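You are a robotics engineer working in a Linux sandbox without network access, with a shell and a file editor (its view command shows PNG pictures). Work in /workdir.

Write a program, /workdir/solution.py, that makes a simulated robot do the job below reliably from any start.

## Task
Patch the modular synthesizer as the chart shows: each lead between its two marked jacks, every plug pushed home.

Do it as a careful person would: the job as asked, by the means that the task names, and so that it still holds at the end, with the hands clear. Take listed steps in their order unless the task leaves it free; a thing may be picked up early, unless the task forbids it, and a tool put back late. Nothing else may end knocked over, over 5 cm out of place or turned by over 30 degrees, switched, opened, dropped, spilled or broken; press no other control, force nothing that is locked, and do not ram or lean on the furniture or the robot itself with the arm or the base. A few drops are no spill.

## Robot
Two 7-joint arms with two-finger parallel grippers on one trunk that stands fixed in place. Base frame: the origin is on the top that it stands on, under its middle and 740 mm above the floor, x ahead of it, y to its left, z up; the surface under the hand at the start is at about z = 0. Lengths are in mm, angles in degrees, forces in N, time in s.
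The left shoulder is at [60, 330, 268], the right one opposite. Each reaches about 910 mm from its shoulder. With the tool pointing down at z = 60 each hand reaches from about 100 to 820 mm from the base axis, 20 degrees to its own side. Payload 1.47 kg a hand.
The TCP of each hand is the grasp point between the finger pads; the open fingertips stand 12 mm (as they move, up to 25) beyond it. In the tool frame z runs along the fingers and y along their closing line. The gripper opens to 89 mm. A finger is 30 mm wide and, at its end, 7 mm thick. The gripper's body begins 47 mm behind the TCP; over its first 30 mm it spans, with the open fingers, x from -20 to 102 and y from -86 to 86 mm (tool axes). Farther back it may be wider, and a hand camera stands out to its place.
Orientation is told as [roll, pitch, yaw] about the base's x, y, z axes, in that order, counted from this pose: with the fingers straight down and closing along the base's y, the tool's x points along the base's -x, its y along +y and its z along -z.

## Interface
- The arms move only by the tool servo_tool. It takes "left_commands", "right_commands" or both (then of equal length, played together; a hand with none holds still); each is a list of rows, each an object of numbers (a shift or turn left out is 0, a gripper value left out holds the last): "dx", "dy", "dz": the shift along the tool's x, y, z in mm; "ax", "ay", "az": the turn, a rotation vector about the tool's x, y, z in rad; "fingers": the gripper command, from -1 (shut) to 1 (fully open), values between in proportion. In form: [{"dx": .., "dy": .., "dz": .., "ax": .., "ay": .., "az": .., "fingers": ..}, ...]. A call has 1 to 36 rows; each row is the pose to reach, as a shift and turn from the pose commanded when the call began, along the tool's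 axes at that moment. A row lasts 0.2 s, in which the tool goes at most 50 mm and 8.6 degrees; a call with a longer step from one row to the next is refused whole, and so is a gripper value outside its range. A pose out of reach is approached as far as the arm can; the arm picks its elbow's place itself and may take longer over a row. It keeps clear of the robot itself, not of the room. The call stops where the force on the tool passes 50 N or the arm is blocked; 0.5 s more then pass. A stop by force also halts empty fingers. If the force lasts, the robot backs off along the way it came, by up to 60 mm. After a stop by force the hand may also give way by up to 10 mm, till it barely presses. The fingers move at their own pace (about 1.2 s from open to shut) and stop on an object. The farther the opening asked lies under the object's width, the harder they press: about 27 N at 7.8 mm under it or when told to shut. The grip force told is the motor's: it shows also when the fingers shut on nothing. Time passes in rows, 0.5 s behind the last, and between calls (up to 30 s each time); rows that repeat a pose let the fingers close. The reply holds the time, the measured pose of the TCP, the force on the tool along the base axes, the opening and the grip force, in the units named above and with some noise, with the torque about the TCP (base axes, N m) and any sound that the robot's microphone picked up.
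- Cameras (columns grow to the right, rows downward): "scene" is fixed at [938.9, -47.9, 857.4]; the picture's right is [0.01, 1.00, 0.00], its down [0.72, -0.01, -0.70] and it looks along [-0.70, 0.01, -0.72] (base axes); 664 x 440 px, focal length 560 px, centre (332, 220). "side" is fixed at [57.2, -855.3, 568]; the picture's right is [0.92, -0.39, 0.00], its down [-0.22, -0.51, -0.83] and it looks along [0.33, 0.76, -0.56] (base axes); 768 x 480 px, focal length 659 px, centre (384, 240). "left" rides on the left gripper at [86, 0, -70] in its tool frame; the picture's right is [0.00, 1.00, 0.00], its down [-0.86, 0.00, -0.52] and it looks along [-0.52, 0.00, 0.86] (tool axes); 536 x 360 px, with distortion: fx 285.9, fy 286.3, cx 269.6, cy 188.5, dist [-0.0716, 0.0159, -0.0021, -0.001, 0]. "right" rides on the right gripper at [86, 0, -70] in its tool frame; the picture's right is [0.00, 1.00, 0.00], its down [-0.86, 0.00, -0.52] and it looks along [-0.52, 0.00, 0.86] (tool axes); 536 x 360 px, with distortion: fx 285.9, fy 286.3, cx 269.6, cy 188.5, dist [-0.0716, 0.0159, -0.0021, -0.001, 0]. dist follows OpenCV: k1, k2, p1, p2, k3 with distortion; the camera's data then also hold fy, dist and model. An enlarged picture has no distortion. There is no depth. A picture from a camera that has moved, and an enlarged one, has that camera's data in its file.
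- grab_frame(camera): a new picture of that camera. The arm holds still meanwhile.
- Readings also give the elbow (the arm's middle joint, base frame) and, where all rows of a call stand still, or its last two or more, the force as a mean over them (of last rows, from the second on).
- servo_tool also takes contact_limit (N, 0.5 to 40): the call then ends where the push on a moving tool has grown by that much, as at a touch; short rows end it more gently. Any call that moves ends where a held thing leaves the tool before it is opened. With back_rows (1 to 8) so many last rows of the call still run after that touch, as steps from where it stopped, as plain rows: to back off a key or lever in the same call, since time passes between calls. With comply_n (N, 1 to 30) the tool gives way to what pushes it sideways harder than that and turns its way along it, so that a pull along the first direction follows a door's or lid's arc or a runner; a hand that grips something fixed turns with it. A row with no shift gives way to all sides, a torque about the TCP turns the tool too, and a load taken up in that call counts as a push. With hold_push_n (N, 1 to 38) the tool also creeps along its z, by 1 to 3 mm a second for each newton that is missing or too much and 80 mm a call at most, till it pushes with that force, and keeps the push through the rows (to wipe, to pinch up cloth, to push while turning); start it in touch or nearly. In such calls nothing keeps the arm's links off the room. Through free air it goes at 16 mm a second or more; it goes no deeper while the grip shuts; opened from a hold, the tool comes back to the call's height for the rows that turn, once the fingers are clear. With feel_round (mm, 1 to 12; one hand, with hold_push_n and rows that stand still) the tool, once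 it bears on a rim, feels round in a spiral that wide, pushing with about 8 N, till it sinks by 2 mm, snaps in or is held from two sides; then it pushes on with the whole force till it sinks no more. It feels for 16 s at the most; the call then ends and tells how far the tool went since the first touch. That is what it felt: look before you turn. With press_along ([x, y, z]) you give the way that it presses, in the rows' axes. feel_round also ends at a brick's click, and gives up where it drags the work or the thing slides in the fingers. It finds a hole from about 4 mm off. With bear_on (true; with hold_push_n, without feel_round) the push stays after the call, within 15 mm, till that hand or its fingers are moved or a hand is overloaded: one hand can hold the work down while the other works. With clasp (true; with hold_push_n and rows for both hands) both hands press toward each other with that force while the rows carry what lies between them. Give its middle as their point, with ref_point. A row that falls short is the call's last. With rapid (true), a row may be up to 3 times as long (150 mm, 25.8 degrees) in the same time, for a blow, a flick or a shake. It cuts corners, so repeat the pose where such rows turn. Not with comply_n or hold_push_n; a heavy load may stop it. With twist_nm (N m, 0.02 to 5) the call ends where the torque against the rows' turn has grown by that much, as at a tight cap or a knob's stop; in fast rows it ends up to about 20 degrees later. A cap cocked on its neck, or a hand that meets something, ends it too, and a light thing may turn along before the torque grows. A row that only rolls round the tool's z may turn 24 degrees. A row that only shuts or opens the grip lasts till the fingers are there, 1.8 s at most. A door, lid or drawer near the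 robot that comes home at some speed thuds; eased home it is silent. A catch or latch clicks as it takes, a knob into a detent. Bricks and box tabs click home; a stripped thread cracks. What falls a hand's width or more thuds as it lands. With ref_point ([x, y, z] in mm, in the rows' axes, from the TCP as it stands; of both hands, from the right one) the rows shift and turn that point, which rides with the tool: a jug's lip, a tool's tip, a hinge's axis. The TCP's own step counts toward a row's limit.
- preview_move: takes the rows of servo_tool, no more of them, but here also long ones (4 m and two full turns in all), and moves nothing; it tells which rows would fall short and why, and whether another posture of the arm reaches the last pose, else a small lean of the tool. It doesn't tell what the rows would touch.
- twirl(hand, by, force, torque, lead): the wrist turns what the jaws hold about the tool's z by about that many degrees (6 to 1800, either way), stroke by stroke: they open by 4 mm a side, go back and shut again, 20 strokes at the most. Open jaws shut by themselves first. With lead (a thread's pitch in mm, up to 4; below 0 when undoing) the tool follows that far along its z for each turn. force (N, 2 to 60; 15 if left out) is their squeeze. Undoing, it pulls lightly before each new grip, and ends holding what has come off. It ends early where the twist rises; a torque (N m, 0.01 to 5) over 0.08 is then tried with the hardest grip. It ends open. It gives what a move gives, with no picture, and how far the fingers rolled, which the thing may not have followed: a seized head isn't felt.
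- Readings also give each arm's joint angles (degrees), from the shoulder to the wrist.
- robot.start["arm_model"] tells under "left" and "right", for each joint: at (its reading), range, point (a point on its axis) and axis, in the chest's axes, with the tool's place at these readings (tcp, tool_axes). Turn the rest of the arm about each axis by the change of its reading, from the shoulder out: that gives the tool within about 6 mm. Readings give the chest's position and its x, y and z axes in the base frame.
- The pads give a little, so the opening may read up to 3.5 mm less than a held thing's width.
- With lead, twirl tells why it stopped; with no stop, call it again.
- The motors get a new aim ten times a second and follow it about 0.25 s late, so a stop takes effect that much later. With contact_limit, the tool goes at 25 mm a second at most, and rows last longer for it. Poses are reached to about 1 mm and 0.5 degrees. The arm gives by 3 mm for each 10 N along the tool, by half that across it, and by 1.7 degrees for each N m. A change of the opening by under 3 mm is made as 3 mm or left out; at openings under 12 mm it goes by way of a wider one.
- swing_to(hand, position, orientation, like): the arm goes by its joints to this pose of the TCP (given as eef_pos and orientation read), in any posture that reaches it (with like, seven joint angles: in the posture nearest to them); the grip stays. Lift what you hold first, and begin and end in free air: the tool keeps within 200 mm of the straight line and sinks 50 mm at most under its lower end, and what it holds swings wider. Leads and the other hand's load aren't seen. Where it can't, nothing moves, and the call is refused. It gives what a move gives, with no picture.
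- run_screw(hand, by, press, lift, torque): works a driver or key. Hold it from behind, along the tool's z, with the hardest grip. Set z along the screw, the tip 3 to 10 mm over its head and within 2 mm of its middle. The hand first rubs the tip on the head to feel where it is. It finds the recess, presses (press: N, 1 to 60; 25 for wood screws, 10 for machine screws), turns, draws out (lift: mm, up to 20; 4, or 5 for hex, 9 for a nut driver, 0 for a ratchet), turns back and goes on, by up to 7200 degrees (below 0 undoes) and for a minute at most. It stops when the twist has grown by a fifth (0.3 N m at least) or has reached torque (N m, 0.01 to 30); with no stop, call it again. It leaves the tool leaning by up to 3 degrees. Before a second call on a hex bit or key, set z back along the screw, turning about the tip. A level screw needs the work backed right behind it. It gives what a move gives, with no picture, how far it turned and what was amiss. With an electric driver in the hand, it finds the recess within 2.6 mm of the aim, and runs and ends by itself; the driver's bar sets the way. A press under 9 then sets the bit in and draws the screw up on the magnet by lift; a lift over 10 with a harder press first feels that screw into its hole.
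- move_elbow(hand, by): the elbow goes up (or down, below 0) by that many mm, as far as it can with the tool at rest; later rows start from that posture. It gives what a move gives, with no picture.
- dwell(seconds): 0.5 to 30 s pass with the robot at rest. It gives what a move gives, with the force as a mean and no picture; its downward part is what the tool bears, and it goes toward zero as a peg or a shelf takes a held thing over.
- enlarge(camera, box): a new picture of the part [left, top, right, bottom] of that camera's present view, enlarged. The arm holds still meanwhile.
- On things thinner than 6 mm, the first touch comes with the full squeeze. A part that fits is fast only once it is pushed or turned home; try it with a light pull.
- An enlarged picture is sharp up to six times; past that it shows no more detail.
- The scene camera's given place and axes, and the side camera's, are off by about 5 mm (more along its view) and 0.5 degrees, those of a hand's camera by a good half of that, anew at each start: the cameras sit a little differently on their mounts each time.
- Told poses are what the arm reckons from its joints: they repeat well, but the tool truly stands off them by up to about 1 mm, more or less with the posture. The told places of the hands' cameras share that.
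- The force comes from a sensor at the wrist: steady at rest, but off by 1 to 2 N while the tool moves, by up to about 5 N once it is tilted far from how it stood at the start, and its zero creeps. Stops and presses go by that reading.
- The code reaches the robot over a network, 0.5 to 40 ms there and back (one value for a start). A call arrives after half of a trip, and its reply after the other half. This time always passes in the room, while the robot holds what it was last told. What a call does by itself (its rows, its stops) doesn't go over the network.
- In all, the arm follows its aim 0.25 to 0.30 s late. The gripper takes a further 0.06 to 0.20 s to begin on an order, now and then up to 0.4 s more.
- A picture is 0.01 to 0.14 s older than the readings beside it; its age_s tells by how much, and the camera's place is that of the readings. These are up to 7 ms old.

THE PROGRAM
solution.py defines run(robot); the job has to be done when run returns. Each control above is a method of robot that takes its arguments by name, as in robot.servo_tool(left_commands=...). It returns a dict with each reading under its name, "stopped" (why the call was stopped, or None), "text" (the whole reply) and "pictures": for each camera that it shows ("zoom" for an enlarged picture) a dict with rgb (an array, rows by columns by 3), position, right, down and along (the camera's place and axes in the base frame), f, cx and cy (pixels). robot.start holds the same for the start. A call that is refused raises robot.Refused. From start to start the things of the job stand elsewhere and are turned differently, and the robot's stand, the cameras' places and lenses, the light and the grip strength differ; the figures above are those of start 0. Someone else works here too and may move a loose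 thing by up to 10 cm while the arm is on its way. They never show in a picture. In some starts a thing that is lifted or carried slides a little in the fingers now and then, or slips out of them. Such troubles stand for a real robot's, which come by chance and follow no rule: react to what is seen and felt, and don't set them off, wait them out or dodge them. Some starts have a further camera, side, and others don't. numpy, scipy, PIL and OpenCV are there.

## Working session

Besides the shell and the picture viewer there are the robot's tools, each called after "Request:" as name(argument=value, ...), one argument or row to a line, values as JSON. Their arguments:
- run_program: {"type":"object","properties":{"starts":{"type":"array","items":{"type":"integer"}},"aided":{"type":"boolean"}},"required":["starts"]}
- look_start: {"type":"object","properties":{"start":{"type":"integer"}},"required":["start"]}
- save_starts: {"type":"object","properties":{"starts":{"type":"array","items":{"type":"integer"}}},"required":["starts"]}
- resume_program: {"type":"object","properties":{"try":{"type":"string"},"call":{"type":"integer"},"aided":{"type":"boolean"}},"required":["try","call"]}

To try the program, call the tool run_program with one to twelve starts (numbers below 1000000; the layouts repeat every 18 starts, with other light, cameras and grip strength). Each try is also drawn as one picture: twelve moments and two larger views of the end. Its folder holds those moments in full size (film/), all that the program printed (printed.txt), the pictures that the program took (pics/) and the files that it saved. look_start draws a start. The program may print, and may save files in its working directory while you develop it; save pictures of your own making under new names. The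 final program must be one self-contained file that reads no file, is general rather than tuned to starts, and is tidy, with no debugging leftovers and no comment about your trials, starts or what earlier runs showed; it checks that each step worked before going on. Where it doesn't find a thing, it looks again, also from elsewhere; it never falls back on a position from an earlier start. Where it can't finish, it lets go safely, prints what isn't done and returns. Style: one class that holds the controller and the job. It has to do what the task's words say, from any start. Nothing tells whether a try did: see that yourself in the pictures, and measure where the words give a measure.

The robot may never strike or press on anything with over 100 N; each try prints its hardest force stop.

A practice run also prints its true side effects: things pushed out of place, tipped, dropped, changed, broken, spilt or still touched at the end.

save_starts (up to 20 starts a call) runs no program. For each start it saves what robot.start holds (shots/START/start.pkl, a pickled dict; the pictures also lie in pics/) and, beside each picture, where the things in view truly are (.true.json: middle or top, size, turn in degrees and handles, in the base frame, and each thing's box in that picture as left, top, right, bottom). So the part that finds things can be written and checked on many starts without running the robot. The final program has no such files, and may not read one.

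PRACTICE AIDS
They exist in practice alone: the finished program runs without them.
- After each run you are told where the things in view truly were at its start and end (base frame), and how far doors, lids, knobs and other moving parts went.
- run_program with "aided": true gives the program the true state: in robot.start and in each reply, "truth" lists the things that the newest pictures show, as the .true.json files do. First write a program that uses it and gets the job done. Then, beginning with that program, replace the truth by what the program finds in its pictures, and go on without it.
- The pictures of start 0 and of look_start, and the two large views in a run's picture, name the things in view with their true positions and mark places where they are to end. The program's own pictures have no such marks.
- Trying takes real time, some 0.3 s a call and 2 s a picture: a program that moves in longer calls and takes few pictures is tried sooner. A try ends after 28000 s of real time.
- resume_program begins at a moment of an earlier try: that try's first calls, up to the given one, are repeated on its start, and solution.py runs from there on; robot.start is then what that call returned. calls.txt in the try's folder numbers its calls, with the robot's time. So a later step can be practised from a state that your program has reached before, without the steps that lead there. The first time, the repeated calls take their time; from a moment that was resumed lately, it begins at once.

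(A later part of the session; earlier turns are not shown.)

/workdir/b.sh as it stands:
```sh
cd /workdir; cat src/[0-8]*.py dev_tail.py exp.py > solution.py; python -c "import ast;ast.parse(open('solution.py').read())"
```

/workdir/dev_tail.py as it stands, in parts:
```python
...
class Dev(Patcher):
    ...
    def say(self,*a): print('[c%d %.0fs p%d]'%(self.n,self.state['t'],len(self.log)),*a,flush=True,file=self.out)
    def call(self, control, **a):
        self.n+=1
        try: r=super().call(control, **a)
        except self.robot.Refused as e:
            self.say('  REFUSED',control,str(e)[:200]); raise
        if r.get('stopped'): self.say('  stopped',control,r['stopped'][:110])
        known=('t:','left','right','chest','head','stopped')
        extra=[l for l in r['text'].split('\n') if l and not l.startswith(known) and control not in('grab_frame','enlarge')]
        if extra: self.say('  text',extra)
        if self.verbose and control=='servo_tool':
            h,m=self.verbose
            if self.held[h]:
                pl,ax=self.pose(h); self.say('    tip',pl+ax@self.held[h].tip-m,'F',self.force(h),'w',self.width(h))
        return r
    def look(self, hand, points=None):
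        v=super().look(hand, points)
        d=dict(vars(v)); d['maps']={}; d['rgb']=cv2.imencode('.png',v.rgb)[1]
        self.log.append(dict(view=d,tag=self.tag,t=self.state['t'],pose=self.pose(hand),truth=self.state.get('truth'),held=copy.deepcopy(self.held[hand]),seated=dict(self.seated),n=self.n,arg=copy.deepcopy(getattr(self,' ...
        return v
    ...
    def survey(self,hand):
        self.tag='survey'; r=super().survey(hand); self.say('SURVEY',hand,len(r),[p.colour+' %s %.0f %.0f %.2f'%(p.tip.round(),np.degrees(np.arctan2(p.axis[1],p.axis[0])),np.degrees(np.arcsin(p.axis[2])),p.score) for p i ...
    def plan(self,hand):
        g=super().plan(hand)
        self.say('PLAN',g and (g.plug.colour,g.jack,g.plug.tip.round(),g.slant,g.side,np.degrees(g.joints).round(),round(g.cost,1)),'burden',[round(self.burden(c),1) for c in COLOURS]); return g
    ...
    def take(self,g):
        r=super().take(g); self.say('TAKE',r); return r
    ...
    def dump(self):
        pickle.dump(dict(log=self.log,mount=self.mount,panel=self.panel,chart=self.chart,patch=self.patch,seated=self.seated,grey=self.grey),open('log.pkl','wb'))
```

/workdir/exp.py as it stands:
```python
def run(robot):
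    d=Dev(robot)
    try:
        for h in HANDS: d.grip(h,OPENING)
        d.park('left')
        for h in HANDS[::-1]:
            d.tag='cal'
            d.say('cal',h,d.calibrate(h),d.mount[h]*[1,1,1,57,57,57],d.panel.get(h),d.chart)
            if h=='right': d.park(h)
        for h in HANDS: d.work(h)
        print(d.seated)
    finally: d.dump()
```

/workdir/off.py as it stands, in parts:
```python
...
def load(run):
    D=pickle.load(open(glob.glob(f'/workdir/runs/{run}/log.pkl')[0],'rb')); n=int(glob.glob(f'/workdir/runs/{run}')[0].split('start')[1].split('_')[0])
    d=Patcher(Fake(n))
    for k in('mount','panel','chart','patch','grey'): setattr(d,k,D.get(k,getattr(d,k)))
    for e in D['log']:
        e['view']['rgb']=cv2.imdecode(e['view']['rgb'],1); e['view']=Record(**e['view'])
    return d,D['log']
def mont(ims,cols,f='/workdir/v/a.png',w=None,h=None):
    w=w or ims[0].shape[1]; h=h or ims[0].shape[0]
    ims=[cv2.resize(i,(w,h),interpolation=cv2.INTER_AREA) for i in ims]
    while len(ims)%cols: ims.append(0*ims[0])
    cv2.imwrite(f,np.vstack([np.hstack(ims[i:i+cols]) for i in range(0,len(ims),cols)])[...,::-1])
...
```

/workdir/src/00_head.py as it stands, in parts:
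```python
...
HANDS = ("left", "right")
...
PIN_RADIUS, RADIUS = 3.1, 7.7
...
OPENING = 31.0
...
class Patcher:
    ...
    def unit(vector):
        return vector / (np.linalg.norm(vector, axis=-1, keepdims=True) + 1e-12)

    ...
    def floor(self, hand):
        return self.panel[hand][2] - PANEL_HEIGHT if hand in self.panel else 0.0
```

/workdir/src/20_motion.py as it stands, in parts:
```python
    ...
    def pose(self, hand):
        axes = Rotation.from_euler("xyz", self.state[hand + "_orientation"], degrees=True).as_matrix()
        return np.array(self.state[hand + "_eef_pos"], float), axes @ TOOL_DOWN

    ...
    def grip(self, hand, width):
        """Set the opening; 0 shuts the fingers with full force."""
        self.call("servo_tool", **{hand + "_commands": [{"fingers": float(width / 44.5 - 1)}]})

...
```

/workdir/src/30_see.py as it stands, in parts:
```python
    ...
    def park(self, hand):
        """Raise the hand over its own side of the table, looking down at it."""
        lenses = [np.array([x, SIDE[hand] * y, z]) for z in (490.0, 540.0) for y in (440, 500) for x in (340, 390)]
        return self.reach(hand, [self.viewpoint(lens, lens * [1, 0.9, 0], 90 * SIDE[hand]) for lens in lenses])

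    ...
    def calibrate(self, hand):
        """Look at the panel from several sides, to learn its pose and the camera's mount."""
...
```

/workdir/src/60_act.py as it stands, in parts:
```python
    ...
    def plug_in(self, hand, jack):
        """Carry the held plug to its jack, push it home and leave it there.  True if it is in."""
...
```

```bash
cd /workdir && grep -v '    tip' runs/008_start8/trace.txt | cut -c1-260
```

```text
[c17 18s p7] cal right True [ 2.5 -1.6 -0.3  0.3 -0.1  0.2] [351.9  60.2  53.1   0.1] [501.9  31.4  -0.9]
[c33 34s p13] cal left True [-1.4 -0.1 -1.   0.   0.  -0.2] [351.4  59.7  51.2  -0.1] [501.9  31.4  -0.9]
[c46 48s p19] SURVEY left 6 ['red [243. 355.   6.] -166 0 0.98', 'red [256. 308.   6.] -165 0 0.98', 'blue [309. 466.   6.] -156 0 0.97', 'blue [329. 423.   6.] -157 0 0.94']
[c46 48s p19] PLAN ('blue', 'LFO SINE', array([309., 466.,   6.]), 45, array([0., 0., 1.]), array([ 20.,  39., -54., 109.,  19.,  94., 157.]), np.float64(3.2)) burden [0.0, 0.0, 0.0, 0.0]
[c50 60s p20]  inspect tip[307.4 465.6   5.5] az-156 el-4.5 sc1.00 o1.0 f1.0 r1.0
[c52 63s p21]  inspect tip[307.5 465.7   4.9] az-156 el-4.7 sc1.00 o1.0 f1.0 r0.8
[c54 65s p22]  inspect tip[307.4 465.5   4.7] az-156 el-4.0 sc1.00 o1.0 f1.0 r0.8
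[c57 69s p23]  measure True [32.   0.1 63.7] slant 47.2 w 15.2 F [-0.4  0.3  0.2]
[c57 69s p23] TAKE True
[c61 75s p24]  measure True [37.1 -0.3 54.7] slant 39.5 w 15.2 F [-0.5  0.6  0.4]
[c63 76s p25]  measure True [35.1  0.6 61.6] slant 55.0 w 15.2 F [-0.2  0.4  0.2]
[c65 78s p26]  measure True [35.4  1.4 61.7] slant 56.2 w 15.2 F [-0.4  0.8  0.5]
[c65 78s p26] CARRY 36.0 [ -2.  13.  -2. 121.  26.  96.  22.]
[c69 82s p27]   stopped servo_tool stopped in row 7 (left hand): the force on the tool changed by as much as was asked; the commanded pose now li
[c71 83s p28]  measure True [35.7  1.4 61.3] slant 56.1 w 15.2 F [-0.6  0.6  0.7]
[c73 85s p28]   stopped servo_tool stopped in row 6 (left hand): the force on the tool changed by as much as was asked; the commanded pose now li
[c75 86s p29]  measure True [35.7  1.5 61.4] slant 57.0 w 15.2 F [-0.6  0.7  0.6]
[c77 89s p29]   stopped servo_tool stopped in row 7 (left hand): the force on the tool changed by as much as was asked; the commanded pose now li
[c79 90s p30]  measure True [35.7  1.  61.5] slant 54.9 w 15.2 F [-0.6  0.5  0.5]
[c81 93s p30]   stopped servo_tool stopped in row 7 (left hand): the force on the tool changed by as much as was asked; the commanded pose now li
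[c83 93s p31]  measure True [35.7  0.8 61.4] slant 55.3 w 15.2 F [-0.7  0.6  0.6]
[c85 96s p31]   stopped servo_tool stopped in row 7 (left hand): the force on the tool changed by as much as was asked; the commanded pose now li
[c87 97s p32]  measure True [35.9  0.6 61.4] slant 56.7 w 15.2 F [-0.7  0.6  0.7]
[c89 100s p32]   stopped servo_tool stopped in row 7 (left hand): the force on the tool changed by as much as was asked; the commanded pose now li
[c91 101s p33]  measure True [35.9  1.2 61.5] slant 58.2 w 15.2 F [-0.7  0.7  0.7]
[c93 104s p33] ENTER True
[c120 133s p40] SURVEY left 6 ['red [256. 306.   6.] -164 0 0.98', 'red [243. 354.   6.] -166 0 0.98', 'blue [320. 441.   6.] 104 0 0.94', 'yellow [ 246. -220.   44.] 34 46 0.68', 'yellow [492. 172. 101.] -126 50 0.67']
[c120 133s p40] PLAN ('red', 'OSC RAMP', array([243., 354.,   6.]), 35, array([0., 0., 1.]), array([ -66.,   34.,   58.,  124.,  -16.,   94., -157.]), np.float64(14.1)) burden [np.float64(3.5), 0.0, 0.0, 0.0]
[c123 140s p41]  inspect tip[240.4 355.4   5.5] az-167 el-3.3 sc1.00 o1.0 f0.9 r0.8
[c125 143s p42]  inspect tip[240.5 355.7   5.3] az-167 el-3.0 sc1.00 o1.0 f1.0 r1.0
[c127 145s p43]  inspect tip[240.8 355.4   5.7] az-167 el-3.2 sc1.00 o1.0 f1.0 r1.0
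[c130 149s p44]  measure True [29.2 -0.3 53. ] slant 23.6 w 15.2 F [-0.4  0.6  0.1]
[c130 149s p44] TAKE True
[c135 158s p44]   text ['heard: thud']
[c137 160s p45]  measure True [24.8  0.5 65.9] slant 34.5 w 15.2 F [-0.1  0.2 -0.1]
[c143 167s p46]  measure True [24.1  0.9 70.8] slant 39.4 w 15.2 F [-0.2  0.3  0. ]
[c149 174s p47]  measure True [24.9  0.8 67.6] slant 35.9 w 15.2 F [ 0.1  0.2 -0.2]
[c149 174s p47] CARRY None [ 48.   1.   4. 129. -26.  82. -32.]
[c151 178s p47]   stopped servo_tool stopped in row 14 (left hand): the force on the tool changed by as much as was asked; the commanded pose now l
[c165 195s p53] SURVEY left 6 ['red [298. 139.  52.] -153 -26 0.96', 'red [244. 295.   4.] 170 -22 0.68', 'blue [210. 252.  67.] 175 11 0.91']
[c165 195s p53] PLAN ('red', 'OSC RAMP', array([298., 139.,  52.]), 45, array([-0.1, -0.6,  0.8]), array([  31.,    5.,    1.,  123.,    8.,   79., -109.]), np.float64(4.8)) burden [0.0, np.float64(22.8), 0.0, 0.0]
[c168 202s p54]  inspect tip[299.9 139.5  52.6] az-155 el-31.6 sc1.00 o1.0 f1.0 r1.0
[c170 206s p55]  inspect tip[300.  139.9  52. ] az-154 el-31.3 sc1.00 o1.0 f1.0 r1.0
[c172 208s p56]  inspect tip[299.7 139.8  51.6] az-154 el-30.9 sc1.00 o1.0 f1.0 r1.0
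[c175 212s p57]  measure True [31.5  0.7 64.3] slant 48.3 w 16.4 F [ 0.   0.6 -0.1]
[c175 212s p57] TAKE True
[c177 214s p58]  measure True [32.5  0.8 63.5] slant 48.6 w 16.4 F [-0.2  0.3 -0.1]
[c177 214s p58] CARRY 228.00000000000003 [ 58. -11.   6. 147. -45.  72. -42.]
[c181 219s p59]   stopped servo_tool stopped in row 7 (left hand): the force on the tool changed by as much as was asked; the commanded pose now li
[c183 220s p60]  measure True [32.7  0.5 61.2] slant 41.5 w 16.0 F [ 0.1  0.2 -0.1]
[c185 224s p60]   stopped servo_tool stopped in row 11 (left hand): the force on the tool changed by as much as was asked; the commanded pose now l
[c185 224s p60] ENTER True
[c193 232s p60]   text ['heard: snap']
[c213 252s p67] SURVEY left 6 ['red [238. 292.  22.] 173 -11 0.66', 'blue [210. 251.  50.] 176 -6 0.93', 'yellow [483. 203. 116.] -170 61 0.60']
[c213 252s p67] PLAN None burden [0.0, np.float64(94.5), 0.0, 0.0]
[c227 271s p73] SURVEY right 6 ['blue [212. 258.  52.] 170 -6 0.90', 'yellow [ 138. -231.    8.] 174 0 0.96', 'yellow [ 131. -278.    8.] 174 0 0.94', 'green [ 294. -258.    8.] 161 0 0.99', 'green [ 310. -213.    8.] 161 0 0.99']
[c227 271s p73] PLAN ('green', 'AMP LEVEL', array([ 294., -258.,    8.]), 35, array([0., 0., 1.]), array([ -36.,   30.,   37.,  117.,    3.,   91., -157.]), np.float64(4.6)) burden [0.0, np.float64(14.0), np.float64(3.5), 0.0]
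[c230 278s p74]  inspect tip[ 293.9 -257.7    6.9] az161 el-4.0 sc1.00 o1.0 f1.0 r0.6
[c232 281s p75]  inspect tip[ 293.6 -257.8    6.5] az161 el-3.5 sc1.00 o1.0 f1.0 r0.6
[c234 284s p76]  inspect tip[ 293.7 -257.8    7.4] az161 el-4.1 sc1.00 o1.0 f1.0 r0.8
[c237 288s p77]  measure True [30.   0.4 52.5] slant 23.1 w 15.2 F [ 0.7 -0.4 -0.2]
[c237 288s p77] TAKE True
[c241 294s p78]  measure True [23.  -0.2 71. ] slant 39.6 w 15.2 F [ 0.6 -0.5 -1.1]
[c243 295s p79]  measure True [22.8  0.1 71.4] slant 39.7 w 15.2 F [ 0.9 -0.3 -1.3]
[c243 295s p79] CARRY 132.0 [ 63.  -3.   3. 135. -38.  71. -46.]
[c247 300s p80]   stopped servo_tool stopped in row 9 (right hand): the force on the tool changed by as much as was asked; the commanded pose now l
[c249 300s p81]  measure True [22.8  0.1 71.8] slant 40.0 w 15.2 F [ 0.7  0.  -1.1]
[c251 304s p81]   stopped servo_tool stopped in row 8 (right hand): the force on the tool changed by as much as was asked; the commanded pose now l
[c253 304s p82]  measure True [22.6  0.2 71.9] slant 40.3 w 15.2 F [ 1.  -0.3 -1.4]
[c255 308s p82] ENTER True
[c263 316s p82]   text ['heard: snap']
[c283 336s p89] SURVEY right 6 ['blue [212. 251.  66.] 175 2 0.92', 'yellow [ 138. -231.    8.] 174 0 0.97', 'yellow [ 131. -278.    8.] 174 0 0.96', 'green [ 286. -218.    3.] -151 -11 0.83']
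[c283 336s p89] PLAN ('green', 'ENV OUT', array([ 286., -218.,    3.]), 45, array([ 0.1, -0.5,  0.9]), array([ 16.,  14.,  -3., 125.,   9.,  81., 145.]), np.float64(-3.8)) burden [0.0, np.float64(7.0), 0.0, 0.0]
[c286 346s p90]  inspect tip[ 292.4 -216.7    3.9] az-150 el-30.0 sc1.00 o1.0 f1.0 r1.0
[c288 348s p91]  inspect tip[ 291.9 -216.2    1.9] az-150 el-31.0 sc1.00 o1.0 f0.9 r1.0
[c290 350s p92]  inspect tip[ 291.6 -215.7    1.1] az-150 el-30.2 sc1.00 o1.0 f0.9 r1.0
[c293 355s p93]  measure True [31.3  0.2 64.1] slant 50.8 w 16.0 F [ 0.5 -0.5 -0.5]
[c293 355s p93] TAKE True
[c297 360s p94]  measure True [31.4  0.8 64.9] slant 54.1 w 15.6 F [ 0.7 -0.9 -0.3]
[c299 361s p95]  measure True [31.7  0.4 65. ] slant 52.2 w 15.6 F [ 0.8 -1.   0. ]
[c299 361s p95] CARRY 336.0 [ 22.  25.   3. 104.  37.  92.  36.]
[c303 366s p96]   stopped servo_tool stopped in row 8 (right hand): the force on the tool changed by as much as was asked; the commanded pose now l
[c305 366s p97]  measure True [31.6  1.  64.7] slant 52.3 w 15.6 F [ 0.8 -0.7  0. ]
[c307 370s p97]   stopped servo_tool stopped in row 8 (right hand): the force on the tool changed by as much as was asked; the commanded pose now l
[c309 370s p98]  measure True [31.6  0.7 64.6] slant 51.4 w 15.6 F [ 0.8 -0.5 -0.2]
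[c311 374s p98] ENTER True
[c319 382s p98]   text ['heard: snap']
[c329 393s p99]   stopped servo_tool stopped in row 3 (right hand): the force on the tool changed by as much as was asked; the commanded pose now l
[c344 408s p105] SURVEY right 6 ['blue [208. 254.  57.] 177 0 0.87', 'yellow [ 138. -229.    8.] 172 0 0.97', 'yellow [ 131. -278.    8.] 173 0 0.96']
[c344 408s p105] PLAN ('yellow', 'AMP IN', array([ 138., -229.,    8.]), 62, array([0., 0., 1.]), array([  35.,  -29.,  -18.,  166.,    5.,   67., -154.]), np.float64(6.6)) burden [0.0, np.float64(7.0), 0.0, 0.0]
[c347 414s p106]  inspect tip[ 138.3 -229.9    4.9] az173 el-7.9 sc1.00 o1.0 f1.0 r1.0
[c349 417s p107]  inspect tip[ 138.4 -230.1    2.1] az173 el-8.8 sc1.00 o1.0 f1.0 r1.0
[c351 419s p108]  inspect tip[ 138.3 -230.     2.5] az173 el-6.8 sc1.00 o1.0 f1.0 r1.0
[c353 420s p109]  inspect tip[ 138.  -229.7    3.1] az173 el-5.5 sc1.00 o1.0 f1.0 r1.0
[c356 424s p110]  measure True [45.1  0.1 48. ] slant 50.9 w 15.2 F [ 0.7 -0.3 -0.8]
[c356 424s p110] TAKE True
[c360 430s p111]  measure True [45.   0.5 49. ] slant 51.8 w 15.2 F [ 0.8  0.1 -1.2]
[c360 430s p111] CARRY 144.0 [ 65.  -1.  12. 138. -47.  76. -41.]
[c364 434s p112]   stopped servo_tool stopped in row 7 (right hand): the force on the tool changed by as much as was asked; the commanded pose now l
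[c366 435s p113]  measure True [47.   0.1 47.6] slant 66.5 w 15.2 F [ 0.8  0.3 -1.2]
[c368 438s p113]   stopped servo_tool stopped in row 7 (right hand): the force on the tool changed by as much as was asked; the commanded pose now l
[c370 439s p114]  measure True [48.   0.1 45.1] slant 71.8 w 15.2 F [ 1.3  0.4 -0.9]
[c372 442s p114]   stopped servo_tool stopped in row 8 (right hand): the force on the tool changed by as much as was asked; the commanded pose now l
[c374 443s p115]  measure True [48.3  0.  45. ] slant 73.0 w 15.2 F [ 1.2  0.3 -0.6]
[c376 446s p115] ENTER True
[c381 452s p115]   text ['heard: snap']
[c385 455s p115]   stopped servo_tool stopped in row 1 (right hand): the force on the tool passed its limit at 65 N (the readings are from after the
[c385 455s p115]   text ['stops so far: 1, the hardest at 65 N']
[c386 456s p115]   text ['stops so far: 1, the hardest at 65 N']
[c388 458s p116]   text ['stops so far: 1, the hardest at 65 N']
[c389 460s p116]   text ['stops so far: 1, the hardest at 65 N']
[c390 461s p116]   text ['stops so far: 1, the hardest at 65 N']
[c391 464s p116]   text ['stops so far: 1, the hardest at 65 N']
[c393 465s p116]   text ['stops so far: 1, the hardest at 65 N']
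[c394 467s p116]   text ['stops so far: 1, the hardest at 65 N']
[c396 470s p117]   text ['stops so far: 1, the hardest at 65 N']
[c398 471s p118]   text ['stops so far: 1, the hardest at 65 N']
[c400 473s p119]   text ['stops so far: 1, the hardest at 65 N']
[c402 475s p120]   text ['stops so far: 1, the hardest at 65 N']
[c404 476s p121]   text ['stops so far: 1, the hardest at 65 N']
[c405 476s p122] SURVEY right 6 ['blue [212. 250.  62.] 177 1 0.95', 'yellow [ 179. -275.    8.] -148 0 0.97']
[c405 476s p122] PLAN ('yellow', 'FILTER OUT', array([ 179., -275.,    8.]), 45, array([0., 0., 1.]), array([ -58.,   31.,   88.,  142.,  -23.,   87., -157.]), np.float64(0.9)) burden [0.0, np.float64(10.5), 0.0, np.float64(56.0)]
[c406 481s p122]   text ['stops so far: 1, the hardest at 65 N']
[c407 483s p122]   text ['stops so far: 1, the hardest at 65 N']
[c408 483s p123]  inspect tip[ 178.3 -274.9    6.7] az-148 el-7.2 sc1.00 o1.0 f1.0 r1.0
[c409 486s p123]   text ['stops so far: 1, the hardest at 65 N']
[c410 486s p124]  inspect tip[ 178.6 -275.1    6.7] az-148 el-9.4 sc1.00 o1.0 f1.0 r1.0
[c411 488s p124]   text ['stops so far: 1, the hardest at 65 N']
[c412 488s p125]  inspect tip[ 178.3 -275.3    5.9] az-148 el-9.0 sc1.00 o1.0 f1.0 r1.0
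[c413 489s p125]   text ['stops so far: 1, the hardest at 65 N']
[c414 492s p125]   text ['stops so far: 1, the hardest at 65 N']
[c415 492s p126]  measure True [31.7 -0.4 64.9] slant 52.3 w 15.2 F [ 0.7  0.  -1.7]
[c415 492s p126] TAKE True
[c416 495s p126]   text ['stops so far: 1, the hardest at 65 N']
[c417 497s p126]   text ['stops so far: 1, the hardest at 65 N']
[c418 500s p126]   text ['stops so far: 1, the hardest at 65 N']
[c419 500s p127]  measure True [31.9 -0.1 65.1] slant 54.1 w 15.2 F [ 0.7  0.3 -1. ]
[c419 500s p127] CARRY 156.0 [ 82.  13.   3. 121. -51.  76. -44.]
[c422 502s p128]   text ['stops so far: 1, the hardest at 65 N']
[c423 505s p128]   text ['stops so far: 1, the hardest at 65 N']
[c423 505s p128] ENTER True
[c424 506s p128]   text ['stops so far: 1, the hardest at 65 N']
[c425 507s p128]   text ['stops so far: 1, the hardest at 65 N']
[c426 508s p128]   text ['stops so far: 1, the hardest at 65 N']
[c427 509s p128]   text ['stops so far: 1, the hardest at 65 N']
[c428 510s p128]   text ['stops so far: 1, the hardest at 65 N']
[c429 511s p128]   text ['stops so far: 1, the hardest at 65 N']
[c430 512s p128]   text ['stops so far: 1, the hardest at 65 N']
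[c431 512s p128]   text ['stops so far: 1, the hardest at 65 N']
[c432 513s p128]   text ['stops so far: 1, the hardest at 65 N']
[c434 515s p129]   text ['stops so far: 1, the hardest at 65 N']
[c435 517s p129]   text ['stops so far: 1, the hardest at 65 N']
[c436 518s p129]   text ['stops so far: 1, the hardest at 65 N']
[c437 521s p129]   text ['stops so far: 1, the hardest at 65 N']
[c439 523s p129]   text ['stops so far: 1, the hardest at 65 N']
[c440 525s p129]   text ['stops so far: 1, the hardest at 65 N']
[c441 526s p129]   text ['stops so far: 1, the hardest at 65 N']
[c443 529s p130]   text ['stops so far: 1, the hardest at 65 N']
[c445 530s p131]   text ['stops so far: 1, the hardest at 65 N']
[c447 532s p132]   text ['stops so far: 1, the hardest at 65 N']
[c449 534s p133]   text ['stops so far: 1, the hardest at 65 N']
[c451 535s p134]   text ['stops so far: 1, the hardest at 65 N']
[c452 535s p135] SURVEY right 6 ['red [608. 303.  -5.] 75 -21 0.61', 'blue [211. 250.  62.] 178 4 0.97']
[c452 535s p135] PLAN None burden [0.0, np.float64(14.0), 0.0, 0.0]
[c453 539s p135]   text ['stops so far: 1, the hardest at 65 N']
[c454 540s p135]   text ['stops so far: 1, the hardest at 65 N']
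```

```bash
cd /workdir && grep -A22 'ENTER' runs/008_start8/trace.txt | grep -E 'tip |ENTER|text|stopped' | grep -v SURVEY | grep -v inspect| grep -v PLAN | cut -c1-150 | head -90
```

```text
[c93 104s p33] ENTER True
[c94 106s p33]     tip [-4.  -4.  -8.2] F [-4.3 -0.9 29.7] w 15.2
[c95 107s p33]     tip [ -3.3  -3.5 -17.7] F [-1.7  0.1 22.5] w 15.2
[c96 108s p33]     tip [ -3.2  -3.3 -20. ] F [-1.7  0.1 22.3] w 15.2
[c97 108s p33]     tip [ -4.1  -3.7 -26.6] F [-1.9 -1.2  8.7] w 15.2
[c98 110s p33]     tip [ -4.7  -3.8 -31.1] F [-2.7 -0.7 10.2] w 15.2
[c99 110s p33]     tip [ -5.2  -4.5 -32.5] F [-2.3 -1.6 17.6] w 15.2
[c100 112s p33]     tip [ -5.4  -4.6 -33.7] F [-2.8 -1.2 22.5] w 15.2
[c101 112s p33]     tip [ -5.1  -4.3 -33.7] F [ 0.  -1.   7.7] w 15.2
[c135 158s p44]   text ['heard: thud']
[c151 178s p47]   stopped servo_tool stopped in row 14 (left hand): the force on the tool changed by as much as was asked; the commanded pose now l
[c185 224s p60] ENTER True
[c186 225s p60]     tip [-0.7 -3.9 -8.4] F [-4.5  3.7 23.3] w 16.0
[c187 226s p60]     tip [ -3.6  -3.  -18.8] F [-8.9  2.  18.3] w 15.2
[c188 227s p60]     tip [ -3.8  -3.1 -21.1] F [-6.3  2.5 19.3] w 15.2
[c189 228s p60]     tip [ -3.7  -3.3 -23. ] F [-6.1  1.9 21.9] w 15.2
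[c190 229s p60]     tip [ -3.8  -3.7 -23.6] F [-6.   2.4 24.5] w 15.2
[c191 230s p60]     tip [ -4.   -3.9 -28. ] F [-3.   0.7 18. ] w 15.2
[c192 231s p60]     tip [ -4.1  -3.7 -31.7] F [-0.7  1.3 17.2] w 15.2
[c193 232s p60]   text ['heard: snap']
[c193 232s p60]     tip [ -4.2  -3.9 -34. ] F [-0.8  1.1 17. ] w 15.2
[c194 232s p60]     tip [ -4.3  -4.1 -34. ] F [-1.2 -2.   8.5] w 15.2
[c255 308s p82] ENTER True
[c256 309s p82]     tip [  2.1  -2.  -14. ] F [ 0.9 -3.4  9.5] w 15.2
[c257 310s p82]     tip [  2.7  -2.5 -14.1] F [ 0.  -5.7 20.2] w 15.2
[c258 311s p82]     tip [  3.3  -2.5 -13.7] F [ 0.3 -6.3 24.8] w 15.6
[c259 312s p82]     tip [  3.1  -3.7 -21.4] F [ 1.4 -3.3 11. ] w 15.2
[c260 313s p82]     tip [  3.3  -3.5 -22.9] F [ 1.8 -3.3 16.3] w 15.2
[c261 314s p82]     tip [  3.3  -3.4 -26.1] F [ 1.8 -3.3 15.8] w 15.2
[c262 315s p82]     tip [  3.5  -3.5 -29.6] F [ 1.5 -1.6 12.5] w 15.2
[c263 316s p82]   text ['heard: snap']
[c263 316s p82]     tip [  3.4  -3.3 -33.7] F [ 1.2 -1.7 13.8] w 15.2
[c264 317s p82]     tip [  3.3  -3.4 -33.8] F [3.  0.2 6.2] w 15.2
[c302 364s p96]     tip [0.1 0.1 3.2] F [ 0.7 -0.5  0.4] w 15.6
[c303 366s p96]   stopped servo_tool stopped in row 8 (right hand): the force on the tool changed by as much as was asked; the commanded pose now l
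[c311 374s p98] ENTER True
[c312 375s p98]     tip [ -2.7   1.8 -15.9] F [-0.4 -1.6  6.6] w 15.6
[c313 376s p98]     tip [ -2.7   2.1 -18.2] F [-2.7 -2.2 11.9] w 15.6
[c314 377s p98]     tip [ -3.2   2.6 -18.9] F [-2.3 -3.3 17.8] w 15.6
[c315 378s p98]     tip [ -3.1   2.8 -20.2] F [-4.1 -3.4 22. ] w 15.6
[c316 379s p98]     tip [ -3.7   2.7 -21.2] F [-3.4 -2.7 24.1] w 15.6
[c317 380s p98]     tip [ -3.7   2.4 -26.2] F [-1.2 -2.4 17.5] w 15.6
[c318 381s p98]     tip [ -3.4   2.4 -29.6] F [-0.8 -1.6 17.1] w 15.6
[c319 382s p98]   text ['heard: snap']
[c319 382s p98]     tip [ -3.8   2.3 -32.3] F [-1.2 -1.8 17.9] w 15.6
[c320 383s p98]     tip [ -4.    2.4 -32.3] F [-2.3 -3.3 24.3] w 15.6
[c321 384s p98]     tip [ -4.2   2.6 -32.4] F [-1.8 -2.8 28.5] w 15.6
[c322 384s p98]     tip [ -4.1   2.4 -33.3] F [-1.8 -3.3 28.8] w 15.6
[c323 385s p98]     tip [ -4.1   2.4 -34.7] F [-1.1 -2.2 29.6] w 15.6
[c324 386s p98]     tip [ -3.9   2.1 -34.8] F [ 1.1  1.1 16.3] w 15.6
[c329 393s p99]   stopped servo_tool stopped in row 3 (right hand): the force on the tool changed by as much as was asked; the commanded pose now l
[c376 446s p115] ENTER True
[c377 448s p115]     tip [  1.1  -1.7 -11.1] F [ 0.7 -0.6 20.7] w 15.2
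[c378 449s p115]     tip [  2.1  -2.9 -19. ] F [ 3.3 -0.2 12.8] w 15.2
[c379 450s p115]     tip [  2.7  -2.8 -22.9] F [ 3.1 -0.8 12. ] w 15.2
[c380 451s p115]     tip [  3.   -3.  -25.3] F [ 3.2 -1.7 12.9] w 15.2
[c381 452s p115]   text ['heard: snap']
[c381 452s p115]     tip [  3.   -3.1 -30.1] F [ 2.3 -0.5 11.2] w 15.2
[c382 453s p115]     tip [  2.8  -3.1 -30.9] F [ 0.8 -1.9 20.6] w 15.2
[c383 453s p115]     tip [  3.3  -3.3 -30.9] F [ 0.3 -2.6 25.9] w 15.2
[c384 454s p115]     tip [  3.8  -3.5 -31.7] F [ 0.2 -2.4 30.1] w 15.2
[c385 455s p115]   stopped servo_tool stopped in row 1 (right hand): the force on the tool passed its limit at 65 N (the readings are from after the
[c385 455s p115]   text ['stops so far: 1, the hardest at 65 N']
[c385 455s p115]     tip [  2.1  -2.6 -35.7] F [ 1.3 -1.1  5.8] w 15.2
[c386 456s p115]   text ['stops so far: 1, the hardest at 65 N']
[c386 456s p115]     tip [  2.   -2.5 -35.6] F [ 0.   2.7 -8.7] w 15.2
[c388 458s p116]   text ['stops so far: 1, the hardest at 65 N']
[c389 460s p116]   text ['stops so far: 1, the hardest at 65 N']
[c390 461s p116]   text ['stops so far: 1, the hardest at 65 N']
[c391 464s p116]   text ['stops so far: 1, the hardest at 65 N']
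[c393 465s p116]   text ['stops so far: 1, the hardest at 65 N']
[c394 467s p116]   text ['stops so far: 1, the hardest at 65 N']
[c396 470s p117]   text ['stops so far: 1, the hardest at 65 N']
[c398 471s p118]   text ['stops so far: 1, the hardest at 65 N']
[c423 505s p128] ENTER True
[c424 506s p128]   text ['stops so far: 1, the hardest at 65 N']
[c424 506s p128]     tip [  1.6  -0.1 -12.2] F [ 1.2 -3.1 10.6] w 15.2
[c425 507s p128]   text ['stops so far: 1, the hardest at 65 N']
[c425 507s p128]     tip [  3.3   0.6 -12.5] F [ 0.8 -3.3 21. ] w 15.2
[c426 508s p128]   text ['stops so far: 1, the hardest at 65 N']
[c426 508s p128]     tip [  2.   -0.8 -22. ] F [ 1.7 -2.6 10.9] w 15.2
[c427 509s p128]   text ['stops so far: 1, the hardest at 65 N']
[c427 509s p128]     tip [  2.7  -0.7 -23.8] F [ 2.2 -3.4 15.1] w 15.2
[c428 510s p128]   text ['stops so far: 1, the hardest at 65 N']
[c428 510s p128]     tip [  3.2  -0.8 -25. ] F [ 0.8 -3.3 18.3] w 15.2
[c429 511s p128]   text ['stops so far: 1, the hardest at 65 N']
[c429 511s p128]     tip [  3.1  -0.8 -28.3] F [ 0.7 -2.9 17.6] w 15.2
[c430 512s p128]   text ['stops so far: 1, the hardest at 65 N']
[c430 512s p128]     tip [  3.1  -0.8 -31.4] F [ 0.7 -3.1 17.3] w 15.2
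[c431 512s p128]   text ['stops so far: 1, the hardest at 65 N']
```

```bash
cd /workdir && cat > a5.py <<'EOF'
from off import *
d,L=load('008_start8')
ims=[]
for i in (22,24,43,77):
    e=L[i]; print(i,e['tag'],e['view'].rgb.shape,e['view'].focus,e['view'].centre); ims.append(e['view'].rgb)
mont(ims,2)
print([t for t in L[22]['truth'] if 'blue' in t['name']])
EOF
python3 a5.py
```

```text
22 inspect (357, 536, 3) [513.3 513.3] [259.8 112.2]
24 inspect (357, 536, 3) [454.6 454.6] [256.3 109.7]
43 inspect (357, 536, 3) [526.3 526.3] [259.6  92.3]
77 inspect (357, 536, 3) [444.5 444.5] [278.3  76.7]
[{'name': 'blue patch lead', 'centre': [472.0, 518.0, 21.0], 'corners': [[378.0, 498.0, 68.0], [398.0, 453.0, 8.0], [542.0, 534.0, 2.0], [528.0, 572.0, 10.0]], 'top_z': 68.0}, {'name': 'blue patch plug', 'centre': [339.0, 480.0, 68.0], 'size': [15.0, 15.0, 72.0], 'yaw': -65.0, 'tilt': 90, 'foot_top_z': [60.0, 76.0]}, {'name': 'blue patch plug', 'centre': [360.0, 435.0, 8.0], 'size': [15.0, 15.0, 72.0], 'yaw': -66.0, 'tilt': 90, 'foot_top_z': [-1.0, 17.0]}]
```

View /workdir/v/a.png

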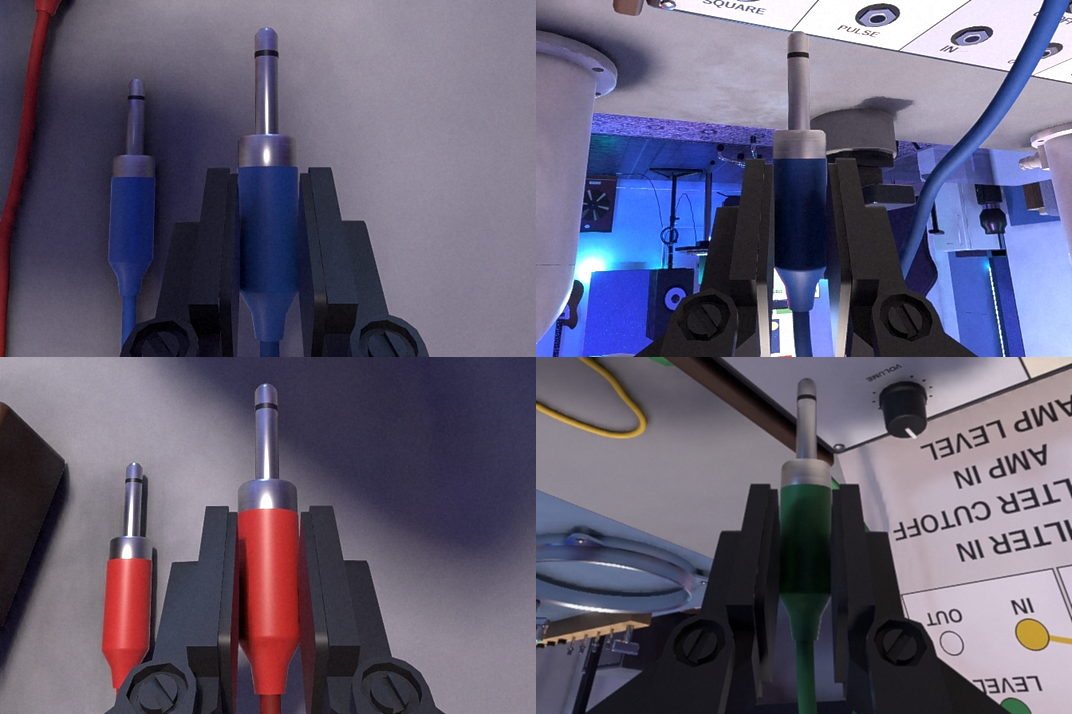

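```bash
cd /workdir && cp exp.py exp_full.py && sed -n 50,60p runs/008_start8/calls.txt | cut -c1-200; cat > solution.py <<'EOF'
import pickle
def run(robot):
    out=[]
    for box in ([238,80,298,260],[238,80,298,170],[238,80,298,140],[223,80,313,140],[248,80,288,140],[200,80,340,260]):
        p=robot.enlarge(camera='left',box=box)['pictures']['zoom']
        print(box,p['rgb'].shape,p['f'],p['cx'],p['cy']); out.append(p)
    pickle.dump(out,open('z.pkl','wb'))
EOF
```

```text
50 60.2 s enlarge
51 62.9 s servo_tool
52 62.9 s enlarge
53 65.0 s servo_tool
54 65.0 s enlarge
55 66.4 s servo_tool
56 69.4 s servo_tool
57 69.4 s enlarge
58 71.9 s swing_to
59 73.5 s swing_to
60 75.2 s swing_to
```

Request:
resume_program(
  try="008_start8",
  call=57,
  aided=true,
)

```text
start 8: the program ran to its end; ended at 70 s after 6 calls; force stops 0; side effects: mod blue a is still touched; picture: runs/009_start8/film.png
truly, at the start (base frame, mm): red patch lead middle [416.0, 377.0, 4.0]; red patch plug middle [276.0, 363.0, 8.0], turned -74.0 degrees; red patch plug middle [289.0, 317.0, 8.0], turned -74.0 degrees; blue patch lead middle [476.0, 516.0, 4.0]; blue patch plug middle [340.0, 480.0, 8.0], turned -66.0 degrees; blue patch plug middle [360.0, 436.0, 8.0], turned -66.0 degrees; yellow patch lead middle [307.0, -276.0, 4.0]; yellow patch plug middle [172.0, -234.0, 8.0], turned -97.0 degrees; yellow patch plug middle [166.0, -282.0, 8.0], turned -97.0 degrees; green patch lead middle [466.0, -293.0, 4.0]; green patch plug middle [342.0, -224.0, 8.0], turned -109.0 degrees; green patch plug middle [326.0, -270.0, 8.0], turned -109.0 degrees; modular rate knob middle [412.0, 228.0, 62.0], turned to 135.0 degrees (shut 0.0, open 270.0); modular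 pitch knob middle [412.0, 164.0, 62.0], turned to 135.0 degrees (shut 0.0, open 270.0); modular volume knob middle [412.0, -88.0, 62.0], turned to 135.0 degrees (shut 0.0, open 270.0); modular decay knob middle [412.0, -4.0, 62.0], turned to 135.0 degrees (shut 0.0, open 270.0)
truly, at the end (base frame, mm): red patch lead middle [416.0, 377.0, 4.0]; red patch plug middle [276.0, 363.0, 8.0], turned -74.0 degrees; red patch plug middle [289.0, 317.0, 8.0], turned -74.0 degrees; blue patch lead middle [472.0, 518.0, 21.0]; blue patch plug middle [339.0, 480.0, 68.0], turned -65.0 degrees; blue patch plug middle [360.0, 435.0, 8.0], turned -66.0 degrees; yellow patch lead middle [307.0, -276.0, 4.0]; yellow patch plug middle [172.0, -234.0, 8.0], turned -97.0 degrees; yellow patch plug middle [166.0, -282.0, 8.0], turned -97.0 degrees; green patch lead middle [466.0, -293.0, 4.0]; green patch plug middle [342.0, -224.0, 8.0], turned -109.0 degrees; green patch plug middle [326.0, -270.0, 8.0], turned -109.0 degrees; modular rate knob middle [412.0, 228.0, 62.0], turned to 135.0 degrees (shut 0.0, open 270.0); modular pitch knob middle [412.0, 164.0, 62.0], turned to 135.0 degrees (shut 0.0, open 270.0); modular tone knob middle [412.0, 80.0, 62.0], turned to 135.0 degrees (shut 0.0, open 270.0); drum hoop middle [560.0, -575.0, 15.0], turned 90.0 degrees
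truly, parts that move: modular rate knob turns from 0 (shut) to 270 (open) degrees: 135 at the start, 135 to 135 on the way, 135 at the end; modular pitch knob turns from 0 (shut) to 270 (open) degrees: 135 at the start, 135 to 135 on the way, 135 at the end; modular volume knob turns from 0 (shut) to 270 (open) degrees: 135 at the start, 135 to 135 on the way, 135 at the end; modular decay knob turns from 0 (shut) to 270 (open) degrees: 135 at the start, 135 to 135 on the way, 135 at the end; modular tone knob turns from 0 (shut) to 270 (open) degrees: 135 at the start, 135 to 135 on the way, 135 at the end
[238, 80, 298, 260] (357, 536, 3) 563.8 271.0 215.4
[238, 80, 298, 170] (357, 536, 3) 1124.7 274.1 429.8
[238, 80, 298, 140] (357, 536, 3) 1681.3 277.2 642.5
[223, 80, 313, 140] (357, 536, 3) 1678.8 276.9 642.1
[248, 80, 288, 140] (357, 536, 3) 1683.8 277.2 643.0
[200, 80, 340, 260] (357, 536, 3) 561.8 266.9 215.3
```

```bash
cd /workdir && cat > a6.py <<'EOF'
from off import *
def inhand(e):
    pl,ax=e['pose']; h=e['held']
    T=[t for t in (e['truth'] or []) if t['name']==h.colour+' patch plug']
    if not T: return None
    t=min(T,key=lambda t:np.linalg.norm(pl-t['centre']))
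    c=(np.array(t['centre'])-pl)@ax
    tilt=t.get('tilt',0); 
    return c,tilt,t['yaw']
if __name__=='__main__':
  for run in sys.argv[1:]:
    d,L=load(run); last=None
    for i,e in enumerate(L):
        if e['held'] is not None and e['tag']=='inspect':
            r=inhand(e)
            if r is None: continue
            pl,ax=e['pose']
            s='%s c%s tilt %s toolpitch %.0f'%(e['held'].colour,r[0],r[1],np.degrees(np.arccos(-ax[2,2])))
            if s!=last: print(run,i,'c%d'%e['n'],s)
            last=s
EOF
python3 a6.py 008_start0 008_start8 008_start43
```

```text
008_start0 22 c57 blue c[-0.2  0.2 44.3] tilt 90 toolpitch 50
008_start0 23 c61 blue c[-0.3  0.2 44.3] tilt 1 toolpitch 40
008_start0 36 c105 blue c[10.7 -0.4 35. ] tilt 79 toolpitch 23
008_start0 37 c109 blue c[11.1  0.1 34.8] tilt 3 toolpitch 59
008_start0 49 c153 red c[ 5.6  0.6 38.4] tilt 90 toolpitch 41
008_start0 50 c159 red c[ 6.6 -0.1 38.2] tilt 18 toolpitch 31
008_start0 51 c164 red c[ 6.1 -0.5 38. ] tilt 5 toolpitch 45
008_start0 52 c174 red c[ 6.1  0.3 38.2] tilt 19 toolpitch 31
008_start0 62 c203 red c[ 6.2  0.6 39.3] tilt 39 toolpitch 10
008_start0 63 c205 red c[ 6.3  0.1 38.6] tilt 5 toolpitch 44
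008_start0 64 c207 red c[ 6.   0.3 39. ] tilt 20 toolpitch 29
008_start0 65 c213 red c[ 6.2  0.2 38. ] tilt 1 toolpitch 50
008_start0 76 c241 red c[ 1.5 -0.  43.5] tilt 11 toolpitch 49
008_start0 77 c245 red c[ 2.  -0.1 42.5] tilt 7 toolpitch 33
008_start0 78 c249 red c[ 1.8 -0.1 43.2] tilt 0 toolpitch 40
008_start0 97 c313 green c[-2.6 -0.2 47.1] tilt 54 toolpitch 31
008_start0 98 c317 green c[-1.  -1.2 46.8] tilt 16 toolpitch 39
008_start0 100 c320 green c[-1.3 -0.7 46.7] tilt 2 toolpitch 25
008_start0 101 c322 green c[-2.1 -0.7 47.5] tilt 1 toolpitch 23
008_start0 103 c328 green c[-2.  -1.1 47.3] tilt 1 toolpitch 23
008_start0 104 c332 green c[-2.5 -1.1 47.2] tilt 0 toolpitch 22
008_start0 115 c376 yellow c[ 1.5  0.5 40.2] tilt 90 toolpitch 52
008_start0 116 c382 yellow c[ 2.2  0.5 39.7] tilt 8 toolpitch 30
008_start0 127 c410 yellow c[ 8.2 -0.3 36.9] tilt 82 toolpitch 20
008_start0 128 c414 yellow c[ 8.7 -0.  38. ] tilt 1 toolpitch 62
008_start0 129 c418 yellow c[ 9.6  0.4 37.3] tilt 1 toolpitch 65
008_start8 22 c57 blue c[ 7.5 -0.2 37.7] tilt 90 toolpitch 41
008_start8 23 c61 blue c[ 8.4  0.  35.5] tilt 6 toolpitch 47
008_start8 24 c63 blue c[ 7.9 -0.2 35.9] tilt 13 toolpitch 40
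008_start8 25 c65 blue c[ 8.2 -0.  35.8] tilt 2 toolpitch 55
008_start8 27 c71 blue c[ 8.6 -0.3 36.2] tilt 3 toolpitch 56
008_start8 28 c75 blue c[ 8.5  0.4 36. ] tilt 3 toolpitch 56
008_start8 29 c79 blue c[ 7.7  0.2 36.3] tilt 4 toolpitch 57
008_start8 30 c83 blue c[ 8.2  0.2 36.4] tilt 2 toolpitch 55
008_start8 31 c87 blue c[ 7.8 -0.1 36.6] tilt 2 toolpitch 55
008_start8 32 c91 blue c[ 7.7  0.2 36.2] tilt 4 toolpitch 57
008_start8 43 c130 red c[ 3.   0.1 38.2] tilt 90 toolpitch 52
008_start8 44 c137 red c[ 3.3  0.2 38.7] tilt 15 toolpitch 23
008_start8 45 c143 red c[ 4.2  0.6 38.7] tilt 4 toolpitch 35
008_start8 46 c149 red c[ 3.4  0.2 38.3] tilt 1 toolpitch 39
008_start8 56 c175 red c[ 6.5  0.4 37.6] tilt 63 toolpitch 25
008_start8 57 c177 red c[ 7.   0.7 37.8] tilt 1 toolpitch 48
008_start8 59 c183 red c[ 6.5  0.2 38.1] tilt 1 toolpitch 49
008_start8 76 c237 green c[ 2.8 -0.5 40.1] tilt 89 toolpitch 51
008_start8 77 c241 green c[ 2.5 -0.3 39.7] tilt 15 toolpitch 23
008_start8 78 c243 green c[ 2.9  0.1 39.8] tilt 1 toolpitch 40
008_start8 80 c249 green c[ 3.3 -0.5 39.9] tilt 1 toolpitch 40
008_start8 81 c253 green c[ 3.   0.  40.2] tilt 1 toolpitch 40
008_start8 92 c293 green c[ 5.4  0.5 39. ] tilt 64 toolpitch 26
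008_start8 93 c297 green c[ 5.3  0.3 39.2] tilt 1 toolpitch 51
008_start8 94 c299 green c[ 4.7  0.6 39.7] tilt 4 toolpitch 54
008_start8 96 c305 green c[ 5.3  1.1 40. ] tilt 2 toolpitch 52
008_start8 97 c309 green c[ 5.   1.2 39.2] tilt 2 toolpitch 52
008_start8 109 c356 yellow c[15.3 -0.6 31.5] tilt 90 toolpitch 21
008_start8 110 c360 yellow c[15.4 -0.2 31.8] tilt 18 toolpitch 51
008_start8 112 c366 yellow c[15.8 -0.8 31.6] tilt 18 toolpitch 52
008_start8 113 c370 yellow c[15.4  0.1 31.2] tilt 3 toolpitch 66
008_start8 114 c374 yellow c[15.   0.2 31.8] tilt 2 toolpitch 72
008_start8 125 c415 yellow c[ 4.6  0.4 41.1] tilt 88 toolpitch 36
008_start8 126 c419 yellow c[ 4.7 -0.3 41.1] tilt 1 toolpitch 52
008_start43 22 c57 blue c[ 2.1  0.2 41.1] tilt 90 toolpitch 51
008_start43 23 c61 blue c[ 1.9  0.1 40.1] tilt 16 toolpitch 23
008_start43 24 c63 blue c[ 2.   0.4 41. ] tilt 2 toolpitch 41
008_start43 26 c69 blue c[ 2.1 -0.4 40.2] tilt 2 toolpitch 41
008_start43 27 c73 blue c[ 2.1  0.1 40.3] tilt 4 toolpitch 43
008_start43 39 c115 blue c[ 1.2  0.6 41.3] tilt 90 toolpitch 51
008_start43 40 c119 blue c[ 1.9  0.5 40.7] tilt 7 toolpitch 32
008_start43 41 c121 blue c[ 1.5  0.1 40.8] tilt 1 toolpitch 40
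008_start43 42 c123 blue c[ 2.1  0.5 40.3] tilt 4 toolpitch 35
008_start43 53 c153 blue c[10.3  0.6 34.6] tilt 90 toolpitch 32
008_start43 54 c157 blue c[10.4  0.2 35.4] tilt 5 toolpitch 53
008_start43 55 c159 blue c[10.7  0.3 35. ] tilt 2 toolpitch 60
008_start43 67 c202 red c[13.7  0.3 32. ] tilt 90 toolpitch 22
008_start43 68 c208 red c[14.1  0.1 32.3] tilt 26 toolpitch 43
008_start43 70 c214 red c[14.  -0.3 32. ] tilt 28 toolpitch 42
008_start43 71 c218 red c[13.7 -0.5 32.2] tilt 28 toolpitch 43
008_start43 72 c222 red c[14.2 -0.1 31.3] tilt 29 toolpitch 42
008_start43 73 c226 red c[14.4  0.8 31.5] tilt 28 toolpitch 43
008_start43 74 c230 red c[14.   0.2 31.5] tilt 29 toolpitch 42
008_start43 75 c234 red c[13.5  0.1 30.9] tilt 29 toolpitch 42
008_start43 76 c238 red c[14.4  0.5 30.8] tilt 29 toolpitch 43
008_start43 86 c267 red c[ 2.9  0.3 41.2] tilt 28 toolpitch 17
008_start43 87 c269 red c[ 2.9  0.3 41.2] tilt 2 toolpitch 40
008_start43 106 c330 green c[10.9  2.6 43.8] tilt 90 toolpitch 41
008_start43 116 c362 green c[ 6.6  0.  39.8] tilt 90 toolpitch 40
008_start43 117 c366 green c[ 6.3 -0.6 40.2] tilt 19 toolpitch 31
008_start43 118 c368 green c[ 6.6 -0.2 39.8] tilt 1 toolpitch 49
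008_start43 119 c370 green c[ 6.2 -0.5 40.5] tilt 6 toolpitch 44
```

```bash
cd /workdir && cat > exp.py <<'EOF'
class X(Dev):
    def strips(self,hand,plug):
        self.tag='strip'; self.arg=(plug,())
        for s in (10,34,52,72):
            self.look(hand, (plug.tip-s*plug.axis)[None])
    def measure(self,hand):
        held,(place,axes)=self.held[hand],self.pose(hand)
        g=Record(colour=held.colour, tip=place + axes @ held.tip, axis=axes @ held.axis)
        self.inspect(hand,g,3,0.1,axes[:,1]); self.strips(hand,g); return True
    def inspect(self,hand,plug,*a):
        r=super().inspect(hand,plug,*a)
        if r and self.held[hand] is None:
            if abs(plug.axis[2])<1e-3:
                r.axis=self.unit(r.axis*[1,1,0]); r.tip[2]=self.floor(hand)+RADIUS
            if a[0]!=5: self.strips(hand,r)
        return r
def run(robot):
    d=X(robot)
    try:
        for h in HANDS: d.grip(h,OPENING)
        d.park('left')
        for h in HANDS[::-1]:
            d.tag='cal'
            d.say('cal',h,d.calibrate(h),d.mount[h]*[1,1,1,57,57,57],d.panel.get(h),d.chart)
            if h=='right': d.park(h)
        for h in HANDS:
            for k in range(2):
                d.survey(h); g=d.plan(h)
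                if g: d.take(g) and d.plug_in(h,g.jack)
            d.park(h)
        print(d.seated)
    finally: d.dump()
EOF
sed -i "s/known=('t:','left','right','chest','head','stopped')/known=('t:','left','right','chest','head','stop')/" dev_tail.py; sh b.sh
```

```text
(no output)
```

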